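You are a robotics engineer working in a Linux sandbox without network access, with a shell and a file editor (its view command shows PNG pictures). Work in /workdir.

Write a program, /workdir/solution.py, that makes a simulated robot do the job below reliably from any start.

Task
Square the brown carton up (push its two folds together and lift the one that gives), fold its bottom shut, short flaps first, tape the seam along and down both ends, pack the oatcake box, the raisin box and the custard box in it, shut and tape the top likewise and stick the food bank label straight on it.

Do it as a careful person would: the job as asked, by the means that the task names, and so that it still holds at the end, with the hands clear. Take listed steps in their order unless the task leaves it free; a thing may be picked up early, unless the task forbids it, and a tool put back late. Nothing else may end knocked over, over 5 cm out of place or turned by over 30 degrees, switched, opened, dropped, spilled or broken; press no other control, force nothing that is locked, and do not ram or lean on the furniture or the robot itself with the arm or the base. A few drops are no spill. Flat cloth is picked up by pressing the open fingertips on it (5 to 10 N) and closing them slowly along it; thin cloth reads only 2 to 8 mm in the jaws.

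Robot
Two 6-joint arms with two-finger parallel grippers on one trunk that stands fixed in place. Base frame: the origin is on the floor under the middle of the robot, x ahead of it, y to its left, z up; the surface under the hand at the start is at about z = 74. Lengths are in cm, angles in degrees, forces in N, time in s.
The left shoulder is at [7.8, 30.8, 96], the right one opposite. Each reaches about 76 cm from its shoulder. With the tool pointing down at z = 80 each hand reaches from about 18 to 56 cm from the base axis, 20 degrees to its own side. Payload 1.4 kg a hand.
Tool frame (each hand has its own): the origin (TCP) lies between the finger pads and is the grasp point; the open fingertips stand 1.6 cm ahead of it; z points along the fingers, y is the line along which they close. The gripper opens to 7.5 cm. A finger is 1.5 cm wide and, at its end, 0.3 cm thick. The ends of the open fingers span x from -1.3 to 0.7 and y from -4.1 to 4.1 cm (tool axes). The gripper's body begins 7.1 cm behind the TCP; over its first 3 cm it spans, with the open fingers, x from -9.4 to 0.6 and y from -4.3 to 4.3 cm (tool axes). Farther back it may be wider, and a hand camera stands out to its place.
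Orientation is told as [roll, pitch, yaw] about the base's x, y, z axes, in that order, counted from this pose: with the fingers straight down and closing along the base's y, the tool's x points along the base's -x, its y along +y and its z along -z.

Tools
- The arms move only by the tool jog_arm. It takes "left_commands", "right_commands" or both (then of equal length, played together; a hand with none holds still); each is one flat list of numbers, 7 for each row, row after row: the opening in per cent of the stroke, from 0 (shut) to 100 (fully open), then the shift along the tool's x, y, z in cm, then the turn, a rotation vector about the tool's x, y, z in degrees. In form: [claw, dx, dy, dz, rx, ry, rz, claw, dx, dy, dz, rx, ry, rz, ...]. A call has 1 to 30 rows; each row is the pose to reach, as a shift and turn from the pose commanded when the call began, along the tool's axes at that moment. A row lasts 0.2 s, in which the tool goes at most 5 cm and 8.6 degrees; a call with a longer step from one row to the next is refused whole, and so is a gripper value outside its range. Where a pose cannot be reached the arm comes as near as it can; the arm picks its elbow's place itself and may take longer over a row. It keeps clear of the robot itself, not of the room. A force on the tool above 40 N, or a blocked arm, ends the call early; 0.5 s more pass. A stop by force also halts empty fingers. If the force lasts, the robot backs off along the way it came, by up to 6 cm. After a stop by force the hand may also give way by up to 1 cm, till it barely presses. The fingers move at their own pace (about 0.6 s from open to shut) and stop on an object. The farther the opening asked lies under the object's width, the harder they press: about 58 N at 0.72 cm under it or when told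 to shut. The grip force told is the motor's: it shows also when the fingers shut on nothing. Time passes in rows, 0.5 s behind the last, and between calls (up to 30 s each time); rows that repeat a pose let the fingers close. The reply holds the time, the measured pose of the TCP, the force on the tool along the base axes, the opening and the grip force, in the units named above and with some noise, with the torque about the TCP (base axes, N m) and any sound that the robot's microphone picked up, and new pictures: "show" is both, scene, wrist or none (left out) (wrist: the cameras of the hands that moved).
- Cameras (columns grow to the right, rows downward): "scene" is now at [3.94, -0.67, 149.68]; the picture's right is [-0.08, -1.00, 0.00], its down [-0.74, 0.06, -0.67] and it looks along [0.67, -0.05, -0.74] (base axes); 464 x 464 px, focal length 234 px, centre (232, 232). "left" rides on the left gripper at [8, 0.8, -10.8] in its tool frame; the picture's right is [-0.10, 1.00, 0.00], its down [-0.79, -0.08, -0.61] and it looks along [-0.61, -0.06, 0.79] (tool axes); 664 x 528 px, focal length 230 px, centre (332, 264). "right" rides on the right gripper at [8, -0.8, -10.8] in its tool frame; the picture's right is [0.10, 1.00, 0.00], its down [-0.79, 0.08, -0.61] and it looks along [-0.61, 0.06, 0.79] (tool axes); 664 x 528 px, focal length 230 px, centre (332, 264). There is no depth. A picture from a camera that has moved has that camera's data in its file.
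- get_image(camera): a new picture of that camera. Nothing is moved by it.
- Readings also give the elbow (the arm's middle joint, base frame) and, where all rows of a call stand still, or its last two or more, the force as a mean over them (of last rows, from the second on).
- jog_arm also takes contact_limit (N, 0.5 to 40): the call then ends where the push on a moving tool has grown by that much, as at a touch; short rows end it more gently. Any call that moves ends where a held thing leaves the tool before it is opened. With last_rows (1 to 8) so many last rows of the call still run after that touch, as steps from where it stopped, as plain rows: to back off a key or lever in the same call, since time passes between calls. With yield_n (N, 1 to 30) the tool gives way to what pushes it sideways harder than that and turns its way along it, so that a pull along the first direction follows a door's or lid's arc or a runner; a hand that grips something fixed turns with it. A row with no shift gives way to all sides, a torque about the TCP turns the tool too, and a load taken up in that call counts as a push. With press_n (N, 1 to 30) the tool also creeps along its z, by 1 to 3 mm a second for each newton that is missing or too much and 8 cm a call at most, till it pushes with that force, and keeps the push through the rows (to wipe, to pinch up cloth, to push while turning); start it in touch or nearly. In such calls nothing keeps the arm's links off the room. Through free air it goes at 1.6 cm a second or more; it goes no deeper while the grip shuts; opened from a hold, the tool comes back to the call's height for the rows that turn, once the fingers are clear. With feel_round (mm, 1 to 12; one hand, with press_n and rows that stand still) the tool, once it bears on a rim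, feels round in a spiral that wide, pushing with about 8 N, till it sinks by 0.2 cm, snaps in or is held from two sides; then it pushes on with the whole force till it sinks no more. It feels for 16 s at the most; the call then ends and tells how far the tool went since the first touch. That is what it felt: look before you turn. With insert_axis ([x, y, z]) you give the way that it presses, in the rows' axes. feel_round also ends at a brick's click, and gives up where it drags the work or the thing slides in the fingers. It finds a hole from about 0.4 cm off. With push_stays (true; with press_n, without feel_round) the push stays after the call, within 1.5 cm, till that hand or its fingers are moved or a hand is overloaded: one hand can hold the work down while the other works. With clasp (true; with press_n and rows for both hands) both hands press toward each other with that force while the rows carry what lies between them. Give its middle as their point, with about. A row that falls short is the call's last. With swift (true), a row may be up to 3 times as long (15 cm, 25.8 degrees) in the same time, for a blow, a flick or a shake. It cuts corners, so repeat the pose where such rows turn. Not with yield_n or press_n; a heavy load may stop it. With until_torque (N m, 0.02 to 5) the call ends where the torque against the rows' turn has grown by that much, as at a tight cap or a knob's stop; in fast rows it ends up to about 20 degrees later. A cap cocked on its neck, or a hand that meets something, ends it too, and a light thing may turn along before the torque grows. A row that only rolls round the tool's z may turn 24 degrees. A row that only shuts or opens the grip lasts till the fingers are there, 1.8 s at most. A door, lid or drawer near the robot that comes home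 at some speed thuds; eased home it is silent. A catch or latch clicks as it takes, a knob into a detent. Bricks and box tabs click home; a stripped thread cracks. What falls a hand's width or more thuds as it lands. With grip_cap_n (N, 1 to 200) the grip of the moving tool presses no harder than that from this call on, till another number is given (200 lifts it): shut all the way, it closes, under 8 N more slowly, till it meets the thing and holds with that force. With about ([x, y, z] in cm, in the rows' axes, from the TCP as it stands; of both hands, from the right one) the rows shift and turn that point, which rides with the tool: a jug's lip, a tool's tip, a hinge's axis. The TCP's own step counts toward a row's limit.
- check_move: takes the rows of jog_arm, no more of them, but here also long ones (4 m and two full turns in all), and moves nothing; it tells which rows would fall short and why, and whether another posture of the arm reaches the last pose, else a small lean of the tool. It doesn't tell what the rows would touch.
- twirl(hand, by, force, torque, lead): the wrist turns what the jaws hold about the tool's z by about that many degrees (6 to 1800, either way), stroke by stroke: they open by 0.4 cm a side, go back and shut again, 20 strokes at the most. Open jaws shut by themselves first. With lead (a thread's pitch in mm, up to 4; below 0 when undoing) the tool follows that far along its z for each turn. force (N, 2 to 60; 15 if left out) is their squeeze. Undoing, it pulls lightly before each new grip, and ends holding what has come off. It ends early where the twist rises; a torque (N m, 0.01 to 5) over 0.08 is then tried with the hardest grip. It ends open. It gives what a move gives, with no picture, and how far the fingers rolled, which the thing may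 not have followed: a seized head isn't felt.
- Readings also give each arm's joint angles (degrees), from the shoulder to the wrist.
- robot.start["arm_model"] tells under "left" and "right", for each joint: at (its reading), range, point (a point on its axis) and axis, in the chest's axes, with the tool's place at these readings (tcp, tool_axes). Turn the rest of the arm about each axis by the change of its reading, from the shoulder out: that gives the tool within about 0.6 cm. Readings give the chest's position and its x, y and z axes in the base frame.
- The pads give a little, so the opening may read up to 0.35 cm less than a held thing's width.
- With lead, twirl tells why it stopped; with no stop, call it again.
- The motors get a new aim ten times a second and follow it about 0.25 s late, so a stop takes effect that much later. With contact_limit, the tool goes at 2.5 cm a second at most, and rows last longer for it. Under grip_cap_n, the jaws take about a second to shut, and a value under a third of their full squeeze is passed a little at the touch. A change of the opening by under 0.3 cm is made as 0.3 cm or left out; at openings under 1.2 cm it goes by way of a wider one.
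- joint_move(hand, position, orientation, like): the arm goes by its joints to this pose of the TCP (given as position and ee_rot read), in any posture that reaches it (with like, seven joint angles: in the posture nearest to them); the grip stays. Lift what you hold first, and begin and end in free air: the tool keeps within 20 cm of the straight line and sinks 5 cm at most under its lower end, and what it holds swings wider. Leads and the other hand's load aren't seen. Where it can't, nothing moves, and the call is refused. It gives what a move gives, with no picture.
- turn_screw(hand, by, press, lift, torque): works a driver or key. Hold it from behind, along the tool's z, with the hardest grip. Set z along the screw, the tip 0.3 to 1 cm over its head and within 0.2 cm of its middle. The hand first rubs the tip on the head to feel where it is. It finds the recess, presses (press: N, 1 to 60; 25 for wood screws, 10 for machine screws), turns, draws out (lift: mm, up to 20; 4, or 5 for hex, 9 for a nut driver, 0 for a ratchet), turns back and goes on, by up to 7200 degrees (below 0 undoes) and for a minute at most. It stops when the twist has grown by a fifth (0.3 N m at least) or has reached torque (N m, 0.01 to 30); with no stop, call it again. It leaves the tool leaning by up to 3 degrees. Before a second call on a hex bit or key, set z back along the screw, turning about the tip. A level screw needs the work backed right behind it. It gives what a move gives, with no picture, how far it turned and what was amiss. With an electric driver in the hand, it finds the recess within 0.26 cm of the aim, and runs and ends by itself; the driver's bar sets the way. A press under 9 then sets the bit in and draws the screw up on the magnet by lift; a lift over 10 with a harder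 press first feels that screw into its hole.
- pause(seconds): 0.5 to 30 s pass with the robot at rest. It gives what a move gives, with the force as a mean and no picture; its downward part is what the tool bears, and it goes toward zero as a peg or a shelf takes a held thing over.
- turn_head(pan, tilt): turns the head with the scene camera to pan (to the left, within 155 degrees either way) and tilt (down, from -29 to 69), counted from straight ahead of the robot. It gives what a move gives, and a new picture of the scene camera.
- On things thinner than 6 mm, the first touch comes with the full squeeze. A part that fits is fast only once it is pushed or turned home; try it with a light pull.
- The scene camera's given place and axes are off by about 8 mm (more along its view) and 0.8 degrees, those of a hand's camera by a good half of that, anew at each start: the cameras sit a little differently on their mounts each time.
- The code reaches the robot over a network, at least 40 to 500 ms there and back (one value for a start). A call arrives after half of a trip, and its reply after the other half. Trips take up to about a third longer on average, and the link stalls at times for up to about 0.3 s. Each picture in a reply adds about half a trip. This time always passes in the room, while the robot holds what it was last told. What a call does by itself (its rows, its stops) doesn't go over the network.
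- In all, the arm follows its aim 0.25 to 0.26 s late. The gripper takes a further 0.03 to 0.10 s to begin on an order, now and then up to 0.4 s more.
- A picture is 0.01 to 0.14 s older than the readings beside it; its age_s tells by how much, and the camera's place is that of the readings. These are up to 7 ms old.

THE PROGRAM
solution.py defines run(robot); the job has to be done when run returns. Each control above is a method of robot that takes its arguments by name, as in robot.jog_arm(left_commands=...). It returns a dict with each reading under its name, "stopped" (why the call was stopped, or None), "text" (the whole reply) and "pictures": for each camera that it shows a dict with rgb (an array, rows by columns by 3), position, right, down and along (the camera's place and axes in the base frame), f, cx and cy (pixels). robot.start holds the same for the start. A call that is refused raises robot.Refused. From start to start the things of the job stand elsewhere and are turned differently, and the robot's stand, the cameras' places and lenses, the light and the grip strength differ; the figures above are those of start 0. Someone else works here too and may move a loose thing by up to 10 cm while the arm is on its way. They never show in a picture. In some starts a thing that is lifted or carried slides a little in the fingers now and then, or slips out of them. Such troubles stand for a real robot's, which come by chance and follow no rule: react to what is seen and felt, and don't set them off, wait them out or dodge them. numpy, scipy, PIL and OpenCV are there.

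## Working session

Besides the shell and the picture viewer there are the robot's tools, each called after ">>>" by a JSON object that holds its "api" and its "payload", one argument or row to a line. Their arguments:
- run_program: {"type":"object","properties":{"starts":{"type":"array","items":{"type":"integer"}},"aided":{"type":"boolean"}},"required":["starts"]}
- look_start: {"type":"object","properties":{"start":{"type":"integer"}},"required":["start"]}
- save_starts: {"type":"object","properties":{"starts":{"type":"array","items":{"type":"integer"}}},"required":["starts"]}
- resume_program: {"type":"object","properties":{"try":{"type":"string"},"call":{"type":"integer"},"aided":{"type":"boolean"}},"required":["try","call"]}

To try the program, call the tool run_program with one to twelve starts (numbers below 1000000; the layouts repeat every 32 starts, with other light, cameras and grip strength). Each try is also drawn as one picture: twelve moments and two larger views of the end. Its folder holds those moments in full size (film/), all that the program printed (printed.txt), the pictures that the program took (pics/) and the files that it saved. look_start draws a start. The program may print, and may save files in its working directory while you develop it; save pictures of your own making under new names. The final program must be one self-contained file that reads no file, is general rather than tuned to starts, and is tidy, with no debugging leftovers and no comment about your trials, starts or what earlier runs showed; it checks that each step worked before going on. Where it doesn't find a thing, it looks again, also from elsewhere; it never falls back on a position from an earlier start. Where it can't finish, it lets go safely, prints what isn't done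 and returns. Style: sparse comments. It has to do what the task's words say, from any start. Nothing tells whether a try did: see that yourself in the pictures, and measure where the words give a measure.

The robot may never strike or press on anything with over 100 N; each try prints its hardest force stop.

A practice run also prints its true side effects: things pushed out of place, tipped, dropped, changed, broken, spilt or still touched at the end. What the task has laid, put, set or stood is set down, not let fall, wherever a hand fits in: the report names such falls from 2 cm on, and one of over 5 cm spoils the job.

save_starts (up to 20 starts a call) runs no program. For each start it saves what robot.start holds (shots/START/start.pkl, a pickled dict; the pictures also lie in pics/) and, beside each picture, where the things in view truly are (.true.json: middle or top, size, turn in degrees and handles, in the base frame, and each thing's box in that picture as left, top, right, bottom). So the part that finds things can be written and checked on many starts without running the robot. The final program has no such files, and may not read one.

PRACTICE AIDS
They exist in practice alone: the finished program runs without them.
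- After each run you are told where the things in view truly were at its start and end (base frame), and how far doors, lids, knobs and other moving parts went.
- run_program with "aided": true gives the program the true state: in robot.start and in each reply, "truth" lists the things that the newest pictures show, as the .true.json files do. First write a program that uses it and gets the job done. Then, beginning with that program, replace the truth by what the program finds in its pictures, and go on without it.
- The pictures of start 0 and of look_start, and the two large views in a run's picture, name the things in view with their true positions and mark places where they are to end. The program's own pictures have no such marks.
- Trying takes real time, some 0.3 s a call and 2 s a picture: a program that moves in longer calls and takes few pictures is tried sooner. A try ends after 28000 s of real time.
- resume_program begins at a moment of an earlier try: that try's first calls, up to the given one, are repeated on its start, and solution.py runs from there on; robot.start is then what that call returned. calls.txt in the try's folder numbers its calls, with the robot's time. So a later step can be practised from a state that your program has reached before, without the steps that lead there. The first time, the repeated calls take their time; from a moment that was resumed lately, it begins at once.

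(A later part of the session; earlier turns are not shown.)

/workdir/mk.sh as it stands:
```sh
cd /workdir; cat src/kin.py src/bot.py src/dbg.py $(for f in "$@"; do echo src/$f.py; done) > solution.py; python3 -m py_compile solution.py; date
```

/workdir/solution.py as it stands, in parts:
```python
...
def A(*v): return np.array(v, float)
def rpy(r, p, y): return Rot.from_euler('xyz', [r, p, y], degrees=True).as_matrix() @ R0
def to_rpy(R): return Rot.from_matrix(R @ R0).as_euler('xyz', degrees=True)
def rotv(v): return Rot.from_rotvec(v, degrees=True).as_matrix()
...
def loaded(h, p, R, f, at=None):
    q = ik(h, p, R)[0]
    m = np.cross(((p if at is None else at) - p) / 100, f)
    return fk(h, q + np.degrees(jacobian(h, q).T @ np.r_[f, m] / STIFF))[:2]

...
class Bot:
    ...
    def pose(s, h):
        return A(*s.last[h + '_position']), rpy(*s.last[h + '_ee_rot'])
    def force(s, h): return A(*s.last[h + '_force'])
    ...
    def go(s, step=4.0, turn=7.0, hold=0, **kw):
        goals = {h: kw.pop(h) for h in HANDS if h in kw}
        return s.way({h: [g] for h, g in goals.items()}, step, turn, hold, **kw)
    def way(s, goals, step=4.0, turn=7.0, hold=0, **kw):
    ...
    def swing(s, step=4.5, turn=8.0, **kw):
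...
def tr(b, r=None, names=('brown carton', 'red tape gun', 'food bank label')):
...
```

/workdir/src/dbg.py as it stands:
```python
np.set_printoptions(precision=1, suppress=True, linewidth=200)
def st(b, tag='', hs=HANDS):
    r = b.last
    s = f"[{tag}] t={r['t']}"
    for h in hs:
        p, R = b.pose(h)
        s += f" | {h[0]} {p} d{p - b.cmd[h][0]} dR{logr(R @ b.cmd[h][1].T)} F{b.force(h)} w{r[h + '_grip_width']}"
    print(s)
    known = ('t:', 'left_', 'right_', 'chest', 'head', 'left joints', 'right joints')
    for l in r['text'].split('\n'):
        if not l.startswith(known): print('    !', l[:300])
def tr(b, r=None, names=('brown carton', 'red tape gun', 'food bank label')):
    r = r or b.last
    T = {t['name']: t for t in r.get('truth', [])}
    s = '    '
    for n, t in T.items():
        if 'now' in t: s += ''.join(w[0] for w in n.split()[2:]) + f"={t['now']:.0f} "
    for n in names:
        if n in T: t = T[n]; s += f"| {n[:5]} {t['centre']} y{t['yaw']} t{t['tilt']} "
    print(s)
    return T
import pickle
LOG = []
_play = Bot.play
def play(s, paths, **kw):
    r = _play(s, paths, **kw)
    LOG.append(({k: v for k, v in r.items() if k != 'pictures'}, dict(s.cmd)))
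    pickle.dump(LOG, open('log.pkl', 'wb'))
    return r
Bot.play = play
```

```bash
cd /workdir; cat > dry.py <<'E'
import sys,pickle,json,os,importlib.util,numpy as np
os.chdir('/workdir/tmp')
spec=importlib.util.spec_from_file_location('sol','/workdir/solution.py'); S=importlib.util.module_from_spec(spec); spec.loader.exec_module(S)
class Mock:
    class Refused(Exception): pass
    def __init__(s,n):
        s.start=pickle.load(open(f'/workdir/shots/{n}/start.pkl','rb'))
        T={}
        for c in ['scene','left','right']:
            for t in json.load(open(f'/workdir/shots/{n}/pics/000_{c}.true.json'))['things']: T[t['name']]=t
        s.start['truth']=list(T.values()); s.r=dict(s.start); s.r['text']='t: 0'
    def jog_arm(s,**k):
        s.r=dict(s.r); n=0
        for h in ('left','right'):
            rows=k.get(h+'_commands')
            if rows:
                a=np.array(rows).reshape(-1,7); n=len(a); p=np.array(s.r[h+'_position']); R=S.rpy(*s.r[h+'_ee_rot'])
                s.r[h+'_position']=list(p+R@a[-1,1:4]); s.r[h+'_ee_rot']=list(S.to_rpy(R@S.rotv(a[-1,4:])))
        s.r['t']=round(s.r['t']+n*.2+.7,1)
        return s.r
    def __getattr__(s,k): return lambda **kw: s.r
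m=Mock(int(sys.argv[1])); S.run(m); print('t',m.r['t'])
E
cat > src/exp3.py <<'E'
TIP = 1.6
O = np.zeros(3)
def tip(h, p, R, f=(0, 0, 0), c=0, dy=0):
    return (*loaded(h, A(*p) + O - TIP * R[:, 2] - dy * R[:, 1], R, A(*f), A(*p) + O), c)
def tp(b, h, dy=0):
    p, R = b.pose(h); return p + TIP * R[:, 2] + dy * R[:, 1] - O
def say(b, tag):
    print(tag, tp(b, 'left'), tp(b, 'right'), b.force('left'), b.force('right'), end=''); return tr(b, names=['brown carton'])
L = lambda p, R, f=(0, 0, 0), c=0, dy=0: tip('left', p, R, f, c, dy)
R = lambda p, R, f=(0, 0, 0), c=0, dy=0: tip('right', p, R, f, c, dy)
def run(robot):
    b = Bot(robot)
    O[:] = 5, 10, 0
    RL, RR = rpy(0, -15, -45), rotv([0, -35, 0]) @ rpy(0, 0, 80)
    b.swing(left=L((42, -12, 82), RL), right=R((28, -36, 82), RR))
    b.go(left=L((42, -12, 74.5), RL, (0, 0, -12)), right=R((28, -36, 73.3), RR), step=1.5, hold=1)
    b.go(right=R((31.5, -36, 73.5), RR), step=0.7, hold=1, show='both'); say(b, 'push')
    b.way(dict(right=[R((33, -36, 76), RR), R((34, -36, 79), RR)]), step=0.8, hold=1, show='both'); say(b, 'lift')
    b.way(dict(right=[R((37, -36, 80.5), RR), R((41, -36, 80), RR)]), step=0.8, hold=1, show='scene'); say(b, 'up')
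    b.way(dict(right=[R((29, -36, 82), RR), R((30, -42, 88), RR)]), hold=1, show='scene'); say(b, 'free')
    RP = rotv([0, 0, -30]) @ rotv([0, -40, 0]) @ rpy(0, 0, -70)
    RR = rotv([20, 0, 0]) @ rpy(0, -25, 0)
    b.go(left=L((42, -12, 88), RL))
    b.swing(left=L((27, -22, 84), RP), right=R((42, -45.5, 88), RR))
    b.way(dict(left=[L((31.5, -25.5, 77), RP), L((31.5, -25.5, 74), RP, (0, 0, -12))], right=[R((42, -45.5, 78), RR), R((42, -45.5, 73.4), RR)]), step=1.5, hold=1, show='both'); say(b, 'pin')
    b.go(right=R((42, -40, 73.6), RR), step=0.7, hold=1)
    for y, z in ((-39, 76), (-37.5, 80), (-33, 84), (-27, 86), (-19, 85)):
        b.go(right=R((42, y, z), rotv([(z - 74) * 1.5, 0, 0]) @ RR), step=0.8, hold=1, show='scene'); say(b, (y, z))
    b.go(right=R((42, -40, 88), RR), step=2, hold=3, show='both'); say(b, 'back')
E
sh mk.sh exp3; python3 dry.py 3 | grep -v "lw="
```

```text
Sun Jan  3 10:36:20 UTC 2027
t 42.4
```

>>> {"api": "run_program", "payload": {
  "starts": [3],
  "aided": true
}}

```text
start 3: the program ran to its end; ended at 46 s after 16 calls; force stops 0; side effects: none; picture: runs/014_start3/film.png
truly, at the start (base frame, cm): brown carton middle [47.0, -7.5, 74.2], turned -90.0 degrees; oatcake box middle [34.4, 17.0, 76.0], turned 64.0 degrees; brown carton inside top [42.5, -7.5, 81.8], turned -90.0 degrees; raisin box middle [47.7, 17.2, 75.8], turned 84.0 degrees; custard box middle [58.7, 15.9, 76.1], turned -134.0 degrees; food bank label middle [69.0, 5.0, 81.5], turned -90.0 degrees; brown carton front bottom flap middle [38.1, -7.5, 74.2], turned to 0.0 degrees (shut 90.0, open 0.0); brown carton back bottom flap middle [38.1, -22.5, 75.1], turned to 0.0 degrees (shut 90.0, open 0.0); brown carton left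 bottom flap middle [38.5, -4.0, 74.8], turned to 0.0 degrees (shut 90.0, open 0.0); brown carton back wall middle [47.0, -22.5, 75.1], turned to 178.0 degrees (shut 90.0, open 0.0); brown carton left wall middle [47.0, -4.0, 74.8], turned to 2.0 degrees (shut 90.0, open 0.0); brown carton front top flap middle [55.9, -7.5, 74.2], turned to 0.0 degrees (shut 90.0, open 0.0); brown carton left top flap middle [55.5, -4.0, 74.8], turned to 0.0 degrees (shut 90.0, open 0.0); brown carton back top flap middle [55.9, -22.5, 75.1], turned to 0.0 degrees (shut 90.0, open 0.0); red tape gun middle [53.4, -44.6, 76.9], turned 10.0 degrees
truly, at the end (base frame, cm): brown carton middle [48.2, -3.5, 74.2], turned -90.0 degrees; oatcake box middle [34.4, 17.0, 76.0], turned 64.0 degrees; brown carton inside top [43.7, -3.5, 81.8], turned -90.0 degrees; raisin box middle [47.7, 17.2, 75.8], turned 84.0 degrees; custard box middle [58.7, 15.9, 76.1], turned -134.0 degrees; food bank label middle [69.0, 5.0, 81.5], turned -90.0 degrees; brown carton back bottom flap middle [39.3, -18.5, 75.1], turned to -0.7 degrees (shut 90.0, open 0.0); brown carton right bottom flap middle [39.7, -22.0, 74.4], turned to -0.1 degrees (shut 90.0, open 0.0); brown carton front bottom flap middle [39.3, -3.5, 74.2], turned to 0.0 degrees (shut 90.0, open 0.0); brown carton back wall middle [48.2, -18.5, 75.1], turned to 178.0 degrees (shut 90.0, open 0.0); brown carton left bottom flap middle [39.7, 0.0, 74.8], turned to 0.0 degrees (shut 90.0, open 0.0); brown carton right wall middle [48.2, -22.0, 74.4], turned to 2.0 degrees (shut 90.0, open 0.0); brown carton left wall middle [48.2, 0.0, 74.8], turned to 2.0 degrees (shut 90.0, open 0.0); red tape gun middle [53.4, -44.6, 76.9], turned 10.0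 degrees; brown carton back top flap middle [57.1, -18.5, 75.1], turned to 0.0 degrees (shut 90.0, open 0.0); brown carton front top flap middle [57.1, -3.5, 74.2], turned to 0.0 degrees (shut 90.0, open 0.0)
truly, parts that move: brown carton front bottom flap turns from 90 (shut) to 0 (open) degrees: 0 at the start, 0 to 0 on the way, 0 at the end; brown carton back bottom flap turns from 90 (shut) to 0 (open) degrees: 0 at the start, -0.7 to 0.5 on the way, -0.7 at the end; brown carton left bottom flap turns from 90 (shut) to 0 (open) degrees: 0 at the start, 0 to 0 on the way, 0 at the end; brown carton back wall turns from 90 (shut) to 0 (open) degrees: 178 at the start, 178 to 178 on the way, 178 at the end; brown carton left wall turns from 90 (shut) to 0 (open) degrees: 2 at the start, 2 to 2 on the way, 2 at the end; brown carton front top flap turns from 90 (shut) to 0 (open) degrees: 0 at the start, 0 to 0 on the way, 0 at the end; brown carton left top flap turns from 90 (shut) to 0 (open) degrees: 0 at the start, 0 to 0 on the way, 0 at the end; brown carton back top flap turns from 90 (shut) to 0 (open) degrees: 0 at the start, 0 to 0 on the way, 0 at the end
push [ 40.4 -10.6  74.8] [ 30.2 -36.5  73.2] [-5.2  2.8 14.3] [-4.1  0.2  4.1]    lw=2 rbf=-0 bbf=0 lbf=0 fbf=0 ltf=0 ftf=0 bw=178 btf=0 | brown [47.3, -7.5, 74.2] y-89.0 t0 
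lift [ 40.6 -10.7  74.8] [ 33.5 -36.1  78.5] [-3.2  4.2 14.9] [-1.   0.7 -3.2]    lw=2 bbf=-1 lbf=0 fbf=0 ltf=0 bw=178 ftf=0 btf=0 | brown [47.7, -7.6, 74.2] y-87.0 t0 
up [ 40.6 -10.7  74.8] [ 40.9 -36.   80.2] [-4.1  2.6 14.1] [-3.1 -0.4  1. ]    lw=2 lbf=0 bw=178 bbf=-1 fbf=0 ltf=0 ftf=0 btf=0 | brown [47.7, -7.6, 74.2] y-87.0 t0 
free [ 40.6 -10.7  74.8] [ 29.7 -42.   87.5] [-3.7  3.9 13.8] [ 1.1  0.8 -2.1]    lw=2 lbf=0 fbf=0 ltf=0 ftf=0 bbf=-1 bw=178 btf=0 | brown [47.7, -7.6, 74.2] y-87.0 t0 
pin [ 30.2 -24.2  74.1] [ 42.3 -45.7  74.1] [-7.1  5.3 18. ] [-0.3  0.2  4.1]    fbf=0 rw=2 bbf=-1 lbf=0 rbf=-0 bw=178 lw=2 btf=0 ftf=0 | brown [47.7, -7.6, 74.2] y-87.0 t0 
(-39, 76) [ 30.2 -24.2  74.1] [ 41.9 -39.5  75.3] [-5.6  6.7 18.6] [ 1.2 -1.5 -1.5]    bbf=-1 rw=2 rbf=-0 bw=178 fbf=0 lbf=0 btf=0 lw=2 ftf=0 | brown [48.2, -3.5, 74.2] y-90.0 t0 
(-37.5, 80) [ 30.2 -24.2  74.1] [ 41.5 -37.6  79.1] [-5.4  5.7 18.5] [ 0.2  0.4 -2.1]    bbf=-1 rw=2 rbf=-0 bw=178 fbf=0 lbf=0 btf=0 lw=2 ftf=0 | brown [48.2, -3.5, 74.2] y-90.0 t0 
(-33, 84) [ 30.2 -24.2  74.1] [ 41.7 -33.3  83.2] [-5.7  6.3 19. ] [ 0.9 -0.5 -1.4]    bbf=-1 rbf=-0 rw=2 bw=178 fbf=0 lbf=0 btf=0 lw=2 ftf=0 | brown [48.2, -3.5, 74.2] y-90.0 t0 
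(-27, 86) [ 30.2 -24.2  74.1] [ 41.7 -27.1  85.4] [-5.1  5.6 17.6] [ 2.6 -1.1 -0.7]    bbf=-1 rbf=-0 bw=178 fbf=0 rw=2 lbf=0 btf=0 lw=2 ftf=0 ltf=0 | brown [48.2, -3.5, 74.2] y-90.0 t0 
(-19, 85) [ 30.2 -24.2  74.1] [ 41.8 -19.2  85.2] [-6.1  6.3 18.1] [-3.5 -1.6 -0.4]    bbf=-1 rbf=-0 fbf=0 bw=178 lbf=0 lw=2 rw=2 ftf=0 btf=0 ltf=0 | brown [48.2, -3.5, 74.2] y-90.0 t0 
back [ 30.2 -24.2  74.1] [ 41.8 -39.6  87.5] [-6.5  5.9 18.1] [-1.9  1.1 -1.3]    bbf=-1 rbf=-0 fbf=0 bw=178 lbf=0 rw=2 lw=2 btf=0 ftf=0 | brown [48.2, -3.5, 74.2] y-90.0 t0
```

```bash
cd /workdir && cat src/kin.py src/bot.py src/dbg.py mk.sh && ls runs
```

```text
import numpy as np
from scipy.spatial.transform import Rotation as Rot

R0 = np.diag([-1.0, 1.0, -1.0])
X, Y, Z = np.eye(3)
def A(*v): return np.array(v, float)
def rpy(r, p, y): return Rot.from_euler('xyz', [r, p, y], degrees=True).as_matrix() @ R0
def to_rpy(R): return Rot.from_matrix(R @ R0).as_euler('xyz', degrees=True)
def rotv(v): return Rot.from_rotvec(v, degrees=True).as_matrix()
def logr(R): return Rot.from_matrix(R).as_rotvec(degrees=True)
def unit(v): return np.asarray(v, float) / np.linalg.norm(v)
def frame(z, x):
    z = unit(z); x = unit(np.asarray(x, float) - z * np.dot(x, z))
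    return np.column_stack([x, np.cross(z, x), z])

SIDE = {'left': 1, 'right': -1}
UPPER, FORE, BEND, WRIST, HAND, CRANK = 26.4, 25.22, 13.76, 7.4, 16.55, 4.45
LIMITS = np.array([[-148, 173], [-88, 118], [2, 175], [-88, 88], [2, 178], [-118, 118]], float)

def ik(h, p, R):
    s = SIDE[h]
    w = p - CRANK * R[:, 0] - HAND * R[:, 2] - A(6, 30 * s, 96)
    az = np.arctan2(w[1], w[0])
    e, n = A(np.cos(az), np.sin(az), 0), A(-np.sin(az), np.cos(az), 0)
    z = R[:, 2]
    side = np.arcsin(np.clip(z @ n, -1, 1))
    pitch = np.arctan2(z @ e, z[2])
    if pitch < -0.5: pitch += 2 * np.pi
    r = np.hypot(w[0], w[1]) - 2.0 - WRIST * np.sin(pitch)
    v = w[2] - WRIST * np.cos(pitch)
    c = (r * r + v * v - UPPER ** 2 - FORE ** 2) / (2 * UPPER * FORE)
    el = np.arccos(np.clip(c, -1, 1))
    sh = np.arctan2(r, v) - np.arctan2(FORE * np.sin(el), UPPER + FORE * np.cos(el))
    x0 = np.cos(pitch) * e - np.sin(pitch) * Z
    roll = np.arctan2(R[:, 0] @ np.cross(z, x0), R[:, 0] @ x0)
    q = np.degrees([-s * az, sh, el, pitch - sh - el, s * side, -s * roll]) + [0, 0, BEND, -BEND, 90, 0]
    m = min((q - LIMITS[:, 0]).min(), (LIMITS[:, 1] - q).min(), (1 - c) * 200)
    return q, m

def fk(h, q):
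    s = SIDE[h]
    az, sh = np.radians(-s * q[0]), np.radians(q[1])
    fo, pitch = np.radians(q[1] + q[2] - BEND), np.radians(q[1] + q[2] + q[3])
    side, roll = np.radians(s * (q[4] - 90)), np.radians(-s * q[5])
    e, n = A(np.cos(az), np.sin(az), 0), A(-np.sin(az), np.cos(az), 0)
    d = lambda a: np.sin(a) * e + np.cos(a) * Z
    p1 = A(6, 30 * s, 96) + 2 * e
    p2 = p1 + UPPER * d(sh); p3 = p2 + FORE * d(fo); p4 = p3 + WRIST * d(pitch)
    z = np.cos(side) * d(pitch) + np.sin(side) * n
    x0 = np.cos(pitch) * e - np.sin(pitch) * Z
    x = np.cos(roll) * x0 + np.sin(roll) * np.cross(z, x0)
    return p4 + CRANK * x + HAND * z, np.column_stack([x, np.cross(z, x), z]), [p1, p2, p3, p4]

def jacobian(h, q):
    p, R, _ = fk(h, q)
    J = np.zeros((6, 6))
    for i in range(6):
        p2, R2, _ = fk(h, q + 0.01 * np.eye(6)[i])
        J[:, i] = np.r_[(p2 - p) / 100, np.radians(logr(R2 @ R.T))] / np.radians(0.01)
    return J

STIFF = A(80, 80, 80, 10, 10, 10)
def loaded(h, p, R, f, at=None):
    q = ik(h, p, R)[0]
    m = np.cross(((p if at is None else at) - p) / 100, f)
    return fk(h, q + np.degrees(jacobian(h, q).T @ np.r_[f, m] / STIFF))[:2]

HANDS = ('left', 'right')

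class Bot:
    def __init__(s, robot):
        s.r = robot; s.last = robot.start
        s.cmd = {h: s.pose(h) for h in HANDS}
        s.grip = {h: 100 if s.last[h + '_grip_width'] > 7 else 0 for h in HANDS}
    def pose(s, h):
        return A(*s.last[h + '_position']), rpy(*s.last[h + '_ee_rot'])
    def force(s, h): return A(*s.last[h + '_force'])
    def line(s, a, b, step, turn):
        w = logr(a[1].T @ b[1])
        return max(1, int(np.ceil(max(np.linalg.norm(b[0] - a[0]) / step, np.linalg.norm(w) / turn)))), w
    def go(s, step=4.0, turn=7.0, hold=0, **kw):
        goals = {h: kw.pop(h) for h in HANDS if h in kw}
        return s.way({h: [g] for h, g in goals.items()}, step, turn, hold, **kw)
    def way(s, goals, step=4.0, turn=7.0, hold=0, **kw):
        paths = {h: [] for h in goals}
        cur = {h: (*s.cmd[h], s.grip[h]) for h in goals}
        for k in range(len(next(iter(goals.values())))):
            n = max(s.line(cur[h], goals[h][k], step, turn)[0] for h in goals)
            for h in goals:
                g = goals[h][k]; p, R, c = cur[h]; w = logr(R.T @ g[1])
                if len(g) > 2: c = g[2]
                paths[h] += [(p + (g[0] - p) * i / n, R @ rotv(w * i / n), c) for i in range(1, n + 1)]
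                cur[h] = (g[0], g[1], c)
        for h in goals: paths[h] += [paths[h][-1]] * hold
        return s.play(paths, **kw)
    def swing(s, step=4.5, turn=8.0, **kw):
        goals = {h: kw.pop(h) for h in HANDS if h in kw}
        q0 = {h: ik(h, *s.cmd[h])[0] for h in goals}
        q1 = {h: ik(h, *goals[h][:2])[0] for h in goals}
        n = 1
        while True:
            paths = {}
            for h, g in goals.items():
                c = g[2] if len(g) > 2 else s.grip[h]
                paths[h] = [(*fk(h, q0[h] + (q1[h] - q0[h]) * i / n)[:2], c) for i in range(1, n)] + [(g[0], g[1], c)]
            if all(s.line(a, b, step, turn)[0] == 1 for h in goals for a, b in zip([s.cmd[h]] + paths[h], paths[h])): break
            n += 1
        return s.play(paths, **kw)
    def play(s, paths, **kw):
        n = len(next(iter(paths.values())))
        for h, path in paths.items():
            worst = min(path, key=lambda g: ik(h, g[0], g[1])[1])
            q, m = ik(h, worst[0], worst[1])
            if m < 0: print('UNREACHABLE', h, worst[0].round(1), to_rpy(worst[1]).round(), q.round(), round(m, 1))
        for i in range(0, n, 30):
            args = {}
            for h, path in paths.items():
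                p, R = s.cmd[h]; rows = []
                for q, Q, c in path[i:i + 30]:
                    rows += [float(c)] + list(map(float, R.T @ (q - p))) + list(map(float, logr(R.T @ Q)))
                args[h + '_commands'] = rows
            k = dict(kw)
            if i + 30 < n: k.pop('show', None)
            s.last = s.r.jog_arm(**args, **k)
            short = 'out of reach' in s.last['text']
            for h, path in paths.items():
                q, Q, c = path[i:i + 30][-1]; s.cmd[h] = (q, Q); s.grip[h] = c
            if s.last['stopped'] or short:
                print('STOP', s.last['stopped'], [l for l in s.last['text'].split('\n') if 'reach' in l])
                for h in paths: s.cmd[h] = s.pose(h)
                break
        return s.last
np.set_printoptions(precision=1, suppress=True, linewidth=200)
def st(b, tag='', hs=HANDS):
    r = b.last
    s = f"[{tag}] t={r['t']}"
    for h in hs:
        p, R = b.pose(h)
        s += f" | {h[0]} {p} d{p - b.cmd[h][0]} dR{logr(R @ b.cmd[h][1].T)} F{b.force(h)} w{r[h + '_grip_width']}"
    print(s)
    known = ('t:', 'left_', 'right_', 'chest', 'head', 'left joints', 'right joints')
    for l in r['text'].split('\n'):
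        if not l.startswith(known): print('    !', l[:300])
def tr(b, r=None, names=('brown carton', 'red tape gun', 'food bank label')):
    r = r or b.last
    T = {t['name']: t for t in r.get('truth', [])}
    s = '    '
    for n, t in T.items():
        if 'now' in t: s += ''.join(w[0] for w in n.split()[2:]) + f"={t['now']:.0f} "
    for n in names:
        if n in T: t = T[n]; s += f"| {n[:5]} {t['centre']} y{t['yaw']} t{t['tilt']} "
    print(s)
    return T
import pickle
LOG = []
_play = Bot.play
def play(s, paths, **kw):
    r = _play(s, paths, **kw)
    LOG.append(({k: v for k, v in r.items() if k != 'pictures'}, dict(s.cmd)))
    pickle.dump(LOG, open('log.pkl', 'wb'))
    return r
Bot.play = play
cd /workdir; cat src/kin.py src/bot.py src/dbg.py $(for f in "$@"; do echo src/$f.py; done) > solution.py; python3 -m py_compile solution.py; date
003_start2
004_start13
005_start13
006_start13
007_start13
008_start13
009_start13
010_start13
011_start13
012_start13
013_start13
014_start3
```

```bash
cd /workdir && cat src/exp3.py dry.py v.py; python3 -c "
import json
d=json.load(open('shots/13/pics/000_scene.true.json'))
print(json.dumps(d)[:3000])"
```

```text
TIP = 1.6
O = np.zeros(3)
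def tip(h, p, R, f=(0, 0, 0), c=0, dy=0):
    return (*loaded(h, A(*p) + O - TIP * R[:, 2] - dy * R[:, 1], R, A(*f), A(*p) + O), c)
def tp(b, h, dy=0):
    p, R = b.pose(h); return p + TIP * R[:, 2] + dy * R[:, 1] - O
def say(b, tag):
    print(tag, tp(b, 'left'), tp(b, 'right'), b.force('left'), b.force('right'), end=''); return tr(b, names=['brown carton'])
L = lambda p, R, f=(0, 0, 0), c=0, dy=0: tip('left', p, R, f, c, dy)
R = lambda p, R, f=(0, 0, 0), c=0, dy=0: tip('right', p, R, f, c, dy)
def run(robot):
    b = Bot(robot)
    O[:] = 5, 10, 0
    RL, RR = rpy(0, -15, -45), rotv([0, -35, 0]) @ rpy(0, 0, 80)
    b.swing(left=L((42, -12, 82), RL), right=R((28, -36, 82), RR))
    b.go(left=L((42, -12, 74.5), RL, (0, 0, -12)), right=R((28, -36, 73.3), RR), step=1.5, hold=1)
    b.go(right=R((31.5, -36, 73.5), RR), step=0.7, hold=1, show='both'); say(b, 'push')
    b.way(dict(right=[R((33, -36, 76), RR), R((34, -36, 79), RR)]), step=0.8, hold=1, show='both'); say(b, 'lift')
    b.way(dict(right=[R((37, -36, 80.5), RR), R((41, -36, 80), RR)]), step=0.8, hold=1, show='scene'); say(b, 'up')
    b.way(dict(right=[R((29, -36, 82), RR), R((30, -42, 88), RR)]), hold=1, show='scene'); say(b, 'free')
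    RP = rotv([0, 0, -30]) @ rotv([0, -40, 0]) @ rpy(0, 0, -70)
    RR = rotv([20, 0, 0]) @ rpy(0, -25, 0)
    b.go(left=L((42, -12, 88), RL))
    b.swing(left=L((27, -22, 84), RP), right=R((42, -45.5, 88), RR))
    b.way(dict(left=[L((31.5, -25.5, 77), RP), L((31.5, -25.5, 74), RP, (0, 0, -12))], right=[R((42, -45.5, 78), RR), R((42, -45.5, 73.4), RR)]), step=1.5, hold=1, show='both'); say(b, 'pin')
    b.go(right=R((42, -40, 73.6), RR), step=0.7, hold=1)
    for y, z in ((-39, 76), (-37.5, 80), (-33, 84), (-27, 86), (-19, 85)):
        b.go(right=R((42, y, z), rotv([(z - 74) * 1.5, 0, 0]) @ RR), step=0.8, hold=1, show='scene'); say(b, (y, z))
    b.go(right=R((42, -40, 88), RR), step=2, hold=3, show='both'); say(b, 'back')
import sys,pickle,json,os,importlib.util,numpy as np
os.chdir('/workdir/tmp')
spec=importlib.util.spec_from_file_location('sol','/workdir/solution.py'); S=importlib.util.module_from_spec(spec); spec.loader.exec_module(S)
class Mock:
    class Refused(Exception): pass
    def __init__(s,n):
        s.start=pickle.load(open(f'/workdir/shots/{n}/start.pkl','rb'))
        T={}
        for c in ['scene','left','right']:
            for t in json.load(open(f'/workdir/shots/{n}/pics/000_{c}.true.json'))['things']: T[t['name']]=t
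        s.start['truth']=list(T.values()); s.r=dict(s.start); s.r['text']='t: 0'
    def jog_arm(s,**k):
        s.r=dict(s.r); n=0
        for h in ('left','right'):
            rows=k.get(h+'_commands')
            if rows:
                a=np.array(rows).reshape(-1,7); n=len(a); p=np.array(s.r[h+'_position']); R=S.rpy(*s.r[h+'_ee_rot'])
                s.r[h+'_position']=list(p+R@a[-1,1:4]); s.r[h+'_ee_rot']=list(S.to_rpy(R@S.rotv(a[-1,4:])))
        s.r['t']=round(s.r['t']+n*.2+.7,1)
        return s.r
    def __getattr__(s,k): return lambda **kw: s.r
m=Mock(int(sys.argv[1])); S.run(m); print('t',m.r['t'])
import sys,glob,os; sys.path.insert(0,'/workdir/tmp')
from PIL import Image, ImageDraw
# usage: v.py run cols pic[:x0,y0,x1,y1[:scale]] ...   (run = number or 'L')
runs=sorted(glob.glob('/workdir/runs/*'))
ims=[]
def rd(a): return runs[-1] if a=='L' else [r for r in runs if os.path.basename(r).startswith(a)][0]
d=rd(sys.argv[1]); cols=int(sys.argv[2])
for a in sys.argv[3:]:
    p=a.split(':')
    for f in sorted(glob.glob(f'{d}/pics/{p[0]}*.png') or glob.glob(f'{d}/{p[0]}*.png')):
        im=Image.open(f).convert('RGB')
        if len(p)>1 and p[1]: im=im.crop(tuple(map(int,p[1].split(','))))
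        if len(p)>2: k=float(p[2]); im=im.resize((int(im.width*k),int(im.height*k)),Image.LANCZOS)
        ImageDraw.Draw(im).text((3,3),os.path.basename(f)[:-4],fill=(255,255,0)); ims.append(im)
w=max(i.width for i in ims);h=max(i.height for i in ims)
M=Image.new('RGB',(w*min(cols,len(ims)),h*((len(ims)+cols-1)//cols)))
for k,im in enumerate(ims): M.paste(im,((k%cols)*w,(k//cols)*h))
M.save('/workdir/tmp/m.png'); print(M.size)
{"time_s": 0.0, "things": [{"name": "brown carton", "centre": [42.0, -17.5, 74.2], "size": [22.0, 10.1, 0.4], "yaw": -90.0, "tilt": 0, "foot_top_z": [74.0, 74.3]}, {"name": "oatcake box", "centre": [28.8, 11.6, 76.0], "size": [13.0, 5.6, 4.0], "yaw": -104.0, "tilt": 0, "foot_top_z": [74.0, 78.0], "box": [169, 260, 213, 287]}, {"name": "brown carton inside", "top": [37.5, -17.5, 81.8], "size": [20.8, 13.8], "yaw": -90.0}, {"name": "raisin box", "centre": [41.0, 5.0, 75.8], "size": [10.0, 5.4, 3.6], "yaw": -94.0, "tilt": 0, "foot_top_z": [74.0, 77.6], "box": [197, 231, 227, 249]}, {"name": "custard box", "centre": [51.6, 9.0, 76.1], "size": [11.0, 5.5, 4.2], "yaw": 53.0, "tilt": 0, "foot_top_z": [74.0, 78.2], "box": [193, 205, 218, 229]}, {"name": "food bank label", "centre": [64.0, -5.0, 81.5], "size": [7.6, 11.4, 0.0], "yaw": -90.0, "tilt": 0, "foot_top_z": [81.4, 81.6], "box": [227, 167, 248, 190]}, {"name": "brown carton front bottom flap", "centre": [33.1, -17.5, 74.2], "handles": [[30.1, -13.9, 74.2]], "moves": "turns", "axis": [0.0, 1.0, 0.0], "pivot": [36.9, -17.5, 74.2], "now": 0.0, "shut_open": [90.0, 0.0], "box": [246, 249, 311, 272]}, {"name": "brown carton left bottom flap", "centre": [33.5, -14.0, 74.8], "handles": [[30.5, -16.4, 74.9]], "moves": "turns", "axis": [0.0, -1.0, 0.03], "pivot": [37.3, -14.0, 74.8], "now": 0.0, "shut_open":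 [90.0, 0.0], "box": [246, 247, 291, 270]}, {"name": "brown carton back bottom flap", "centre": [33.1, -32.5, 75.1], "handles": [[30.1, -36.1, 75.1]], "moves": "turns", "axis": [0.0, -1.0, 0.0], "pivot": [36.9, -32.5, 75.1], "now": 0.0, "shut_open": [90.0, 0.0], "box": [289, 246, 357, 269]}, {"name": "brown carton left wall", "centre": [42.0, -14.0, 74.8], "moves": "turns", "axis": [-1.0, 0.0, 0.0], "pivot": [42.0, -21.5, 74.9], "now": 2.0, "shut_open": [90.0, 0.0], "box": [243, 224, 288, 250]}, {"name": "brown carton back wall", "centre": [42.0, -32.5, 75.1], "moves": "turns", "axis": [-1.0, 0.0, 0.0], "pivot": [42.0, -43.5, 74.9], "now": 178.0, "shut_open": [90.0, 0.0], "box": [283, 221, 351, 249]}, {"name": "brown carton left top flap", "centre": [50.5, -14.0, 74.8], "handles": [[53.5, -14.0, 74.8]], "moves": "turns", "axis": [0.0, 1.0, -0.03], "pivot": [46.7, -14.0, 74.8], "now": 0.0, "shut_open": [90.0, 0.0], "box": [243, 207, 283, 226]}, {"name": "brown carton front top flap", "centre": [50.9, -17.5, 74.2], "handles": [[53.9, -17.5, 74.2]], "moves": "turns", "axis": [0.0, -1.0, 0.0], "pivot": [47.1, -17.5, 74.2], "now": 0.0, "shut_open": [90.0, 0.0]}, {"name": "brown carton back top flap", "centre": [50.9, -32.5, 75.1], "handles": [[53.9, -32.5, 75.1]], "moves": "turns", "axis": [0.0, 1.0, 0.0], "pivot": [47.1, -32.5, 75.1], "now": 0.0, "shut_open": [90.0, 0.0], "box": [282, 206, 342, 223]}, {"name": "label feeder", "centre": [66.6, -5.0, 77.7], "size": [12.0, 11.8, 7.5], "yaw": -90.0, "tilt": 0, "foot_top_z": [74.0, 81.5], "box": [221, 162, 253, 196]}, {"name": "red tape gun", "centre": [48.4, -54
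```

```bash
cd /workdir && ls runs/003_start2/pics runs/003_start2 | head -60; python3 -c "
import json
for c in ['scene','left','right']:
  d=json.load(open(f'shots/13/pics/000_{c}.true.json'))
  for t in d['things']:
    if 'gun' in t['name'] or 'tape' in t['name'] or 'leaf' in t['name']: print(c,t)"; tail -c 1500 runs/003_start2/printed.txt
```

```text
runs/003_start2:
calls.txt
film
film.png
pics
printed.txt
solution.py

runs/003_start2/pics:
000_left.json
000_left.png
000_right.json
000_right.png
000_scene.json
000_scene.png
001_left.json
001_left.png
001_right.json
001_right.png
001_scene.json
001_scene.png
002_right.json
002_right.png
002_scene.json
002_scene.png
003_right.json
003_right.png
004_right.json
004_right.png
005_right.json
005_right.png
006_right.json
006_right.png
008_right.json
008_right.png
009_right.json
009_right.png
011_left.json
011_left.png
011_scene.json
011_scene.png
012_left.json
012_left.png
013_left.json
013_left.png
scene {'name': 'red tape gun', 'centre': [48.4, -54.6, 76.9], 'size': [30.7, 12.5, 5.8], 'yaw': 10.0, 'tilt': 0, 'foot_top_z': [74.0, 79.8], 'handles': [[39.5, -57.9, 76.9]], 'box': [349, 182, 406, 252]}
left {'name': 'red tape gun', 'centre': [48.4, -54.6, 76.9], 'size': [30.7, 12.5, 5.8], 'yaw': 10.0, 'tilt': 0, 'foot_top_z': [74.0, 79.8], 'handles': [[39.5, -57.9, 76.9]], 'box': [0, 273, 53, 354]}
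right {'name': 'red tape gun', 'centre': [48.4, -54.6, 76.9], 'size': [30.7, 12.5, 5.8], 'yaw': 10.0, 'tilt': 0, 'foot_top_z': [74.0, 79.8], 'handles': [[39.5, -57.9, 76.9]], 'box': [0, 137, 162, 328]}
right_force: [3.8, -1.5, -0.8]
right_wrist_torque: [0.03, 0.05, -0.06]
right_grip_width: 7.49
right_finger_force: 0.1
right_joint angles: [-26.3, 48.2, 0.0, 70.4, 42.9, 80.6, -94.3]
right_elbow: [25.4, -39.61, 113.61]
left joints allow a turn about the tool's z of: [60.0, -190.0]
chest position: [0.02, 0.0, 96.0]
chest axes: [[1.0, 0.0, 0.0], [0.0, 1.0, 0.0], [0.0, 0.0, 1.0]]
head pan, tilt: [-20.1, 62.9]
t: 27.4
left_position: [47.23, 21.99, 95.75]
left_ee_rot: [-1.0, -1.6, 0.0]
left_force: [-12.3, 0.4, -4.2]
left_wrist_torque: [-0.06, -0.07, 0.04]
left_grip_width: 7.49
left_finger_force: 0.1
left_joint angles: [9.7, 45.9, 0.0, 45.2, 87.1, 89.3, 9.7]
left_elbow: [26.7, 26.49, 114.39]
left hand out of reach, approached as far as the arm can: row 3 (row 3: joint 4 at its end (1 is at the shoulder); short by 2.1 cm and 0.0 degrees)
right_position: [53.84, -55.47, 83.97]
right_ee_rot: [-19.3, -7.5, 70.8]
right_force: [2.7, -0.8, -0.9]
right_wrist_torque: [-0.02, 0.06, -0.03]
right_grip_width: 7.49
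right_finger_force: 0.1
right_joint angles: [-26.3, 48.2, 0.0, 70.4, 42.9, 80.6, -94.3]
right_elbow: [25.4, -39.61, 113.61]
left joints allow a turn about the tool's z of: [130.0, -110.0]
chest position: [0.02, 0.0, 96.0]
chest axes: [[1.0, 0.0, 0.0], [0.0, 1.0, 0.0], [0.0, 0.0, 1.0]]
head pan, tilt: [-20.1, 62.9] None
left hand would fall short: row 1 (row 1: joint 4 at its end (1 is at the shoulder); short by 39.8 cm and 0.0 degrees; no clear posture reaches the last pose from here)
```

View /workdir/shots/13/pics/000_scene.png

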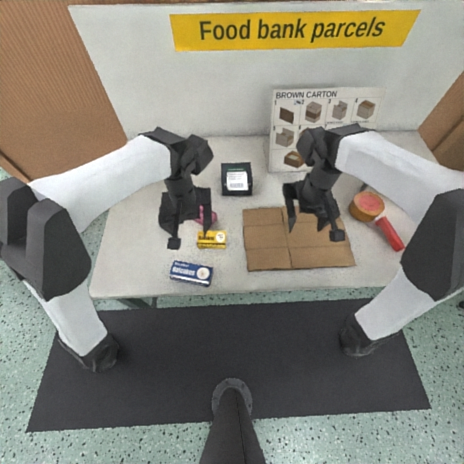

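```bash
cd /workdir && python3 v.py 003 2 004_right 005_right 006_right 008_right 009_right 003_right
```

```text
(1328, 1584)
```

View /workdir/tmp/m.png

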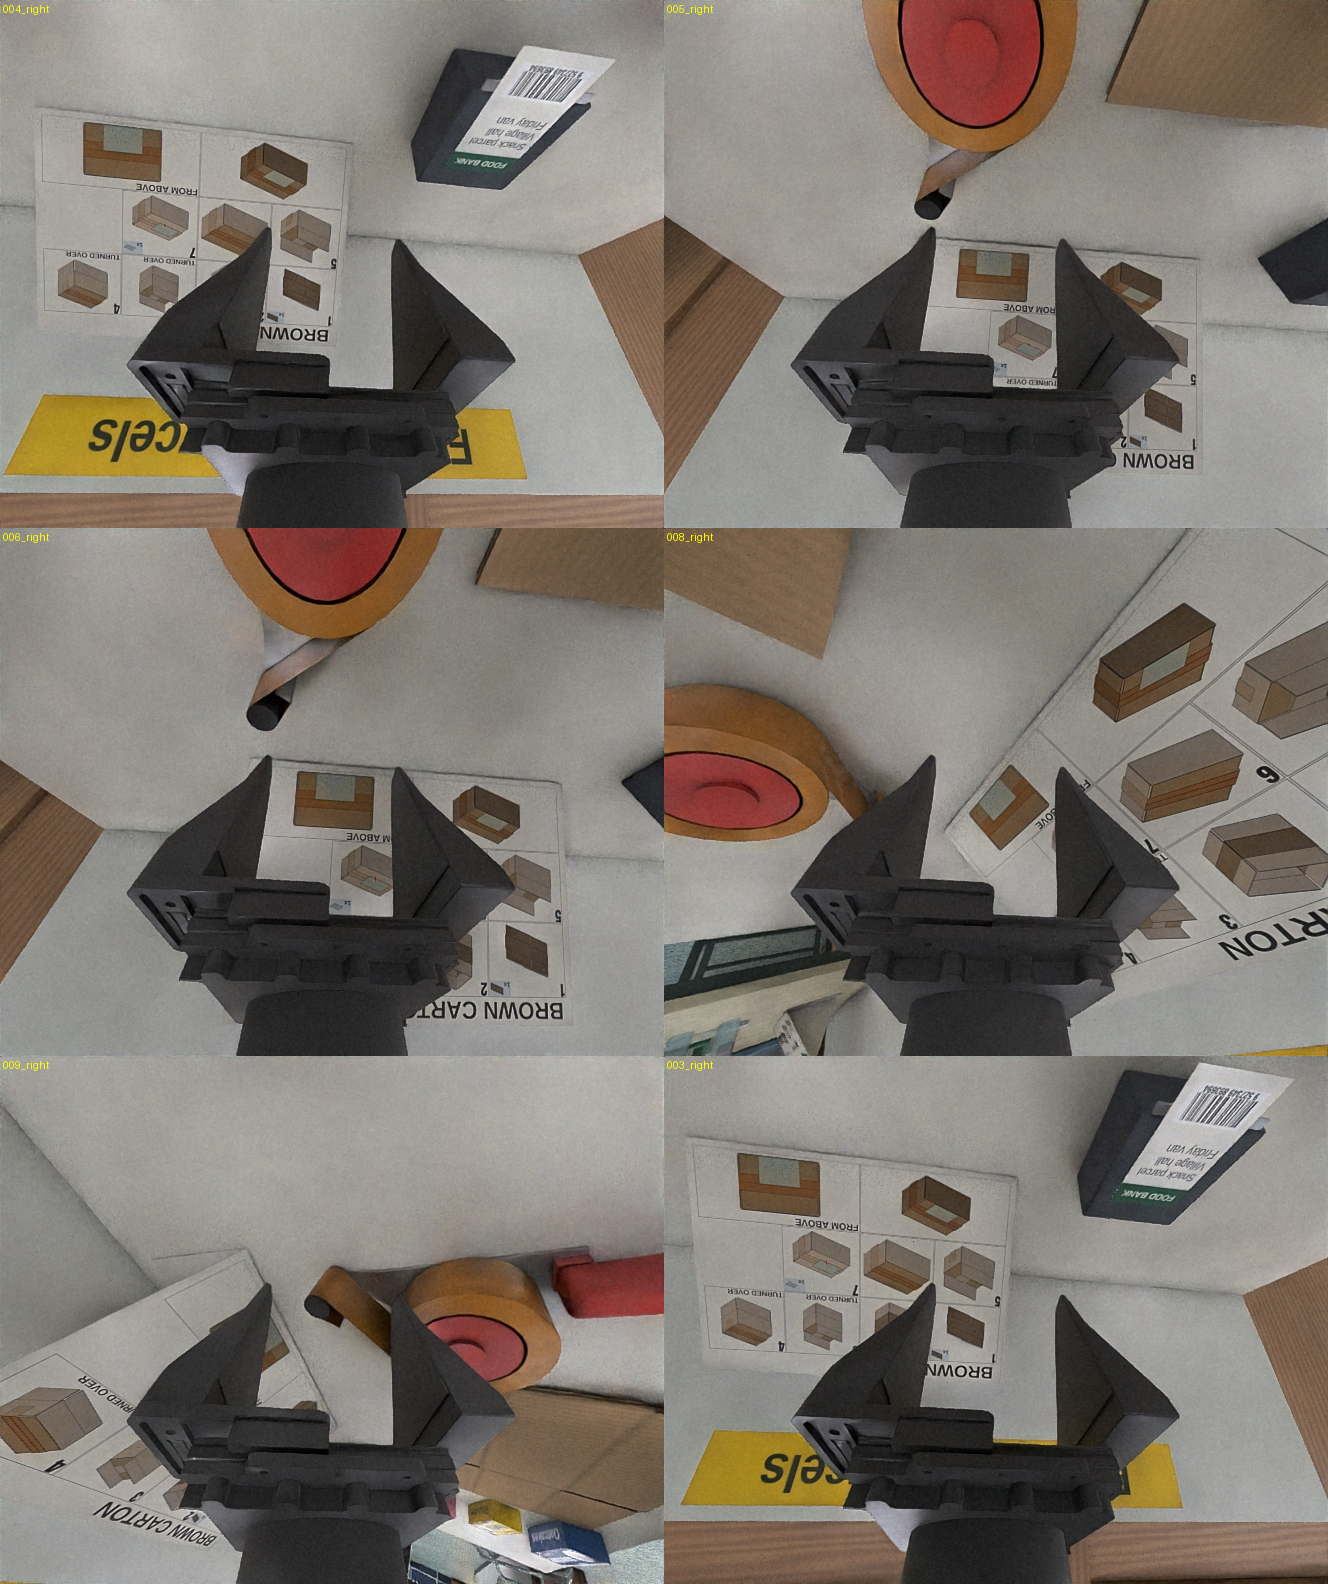

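```bash
cd /workdir && python3 v.py 003 2 009_right:270,180,470,330:4 006_right:200,70,400,220:4 009_right:480,180,664,330:4 005_right:200,100,400,250:4
```

```text
(1600, 1200)
```

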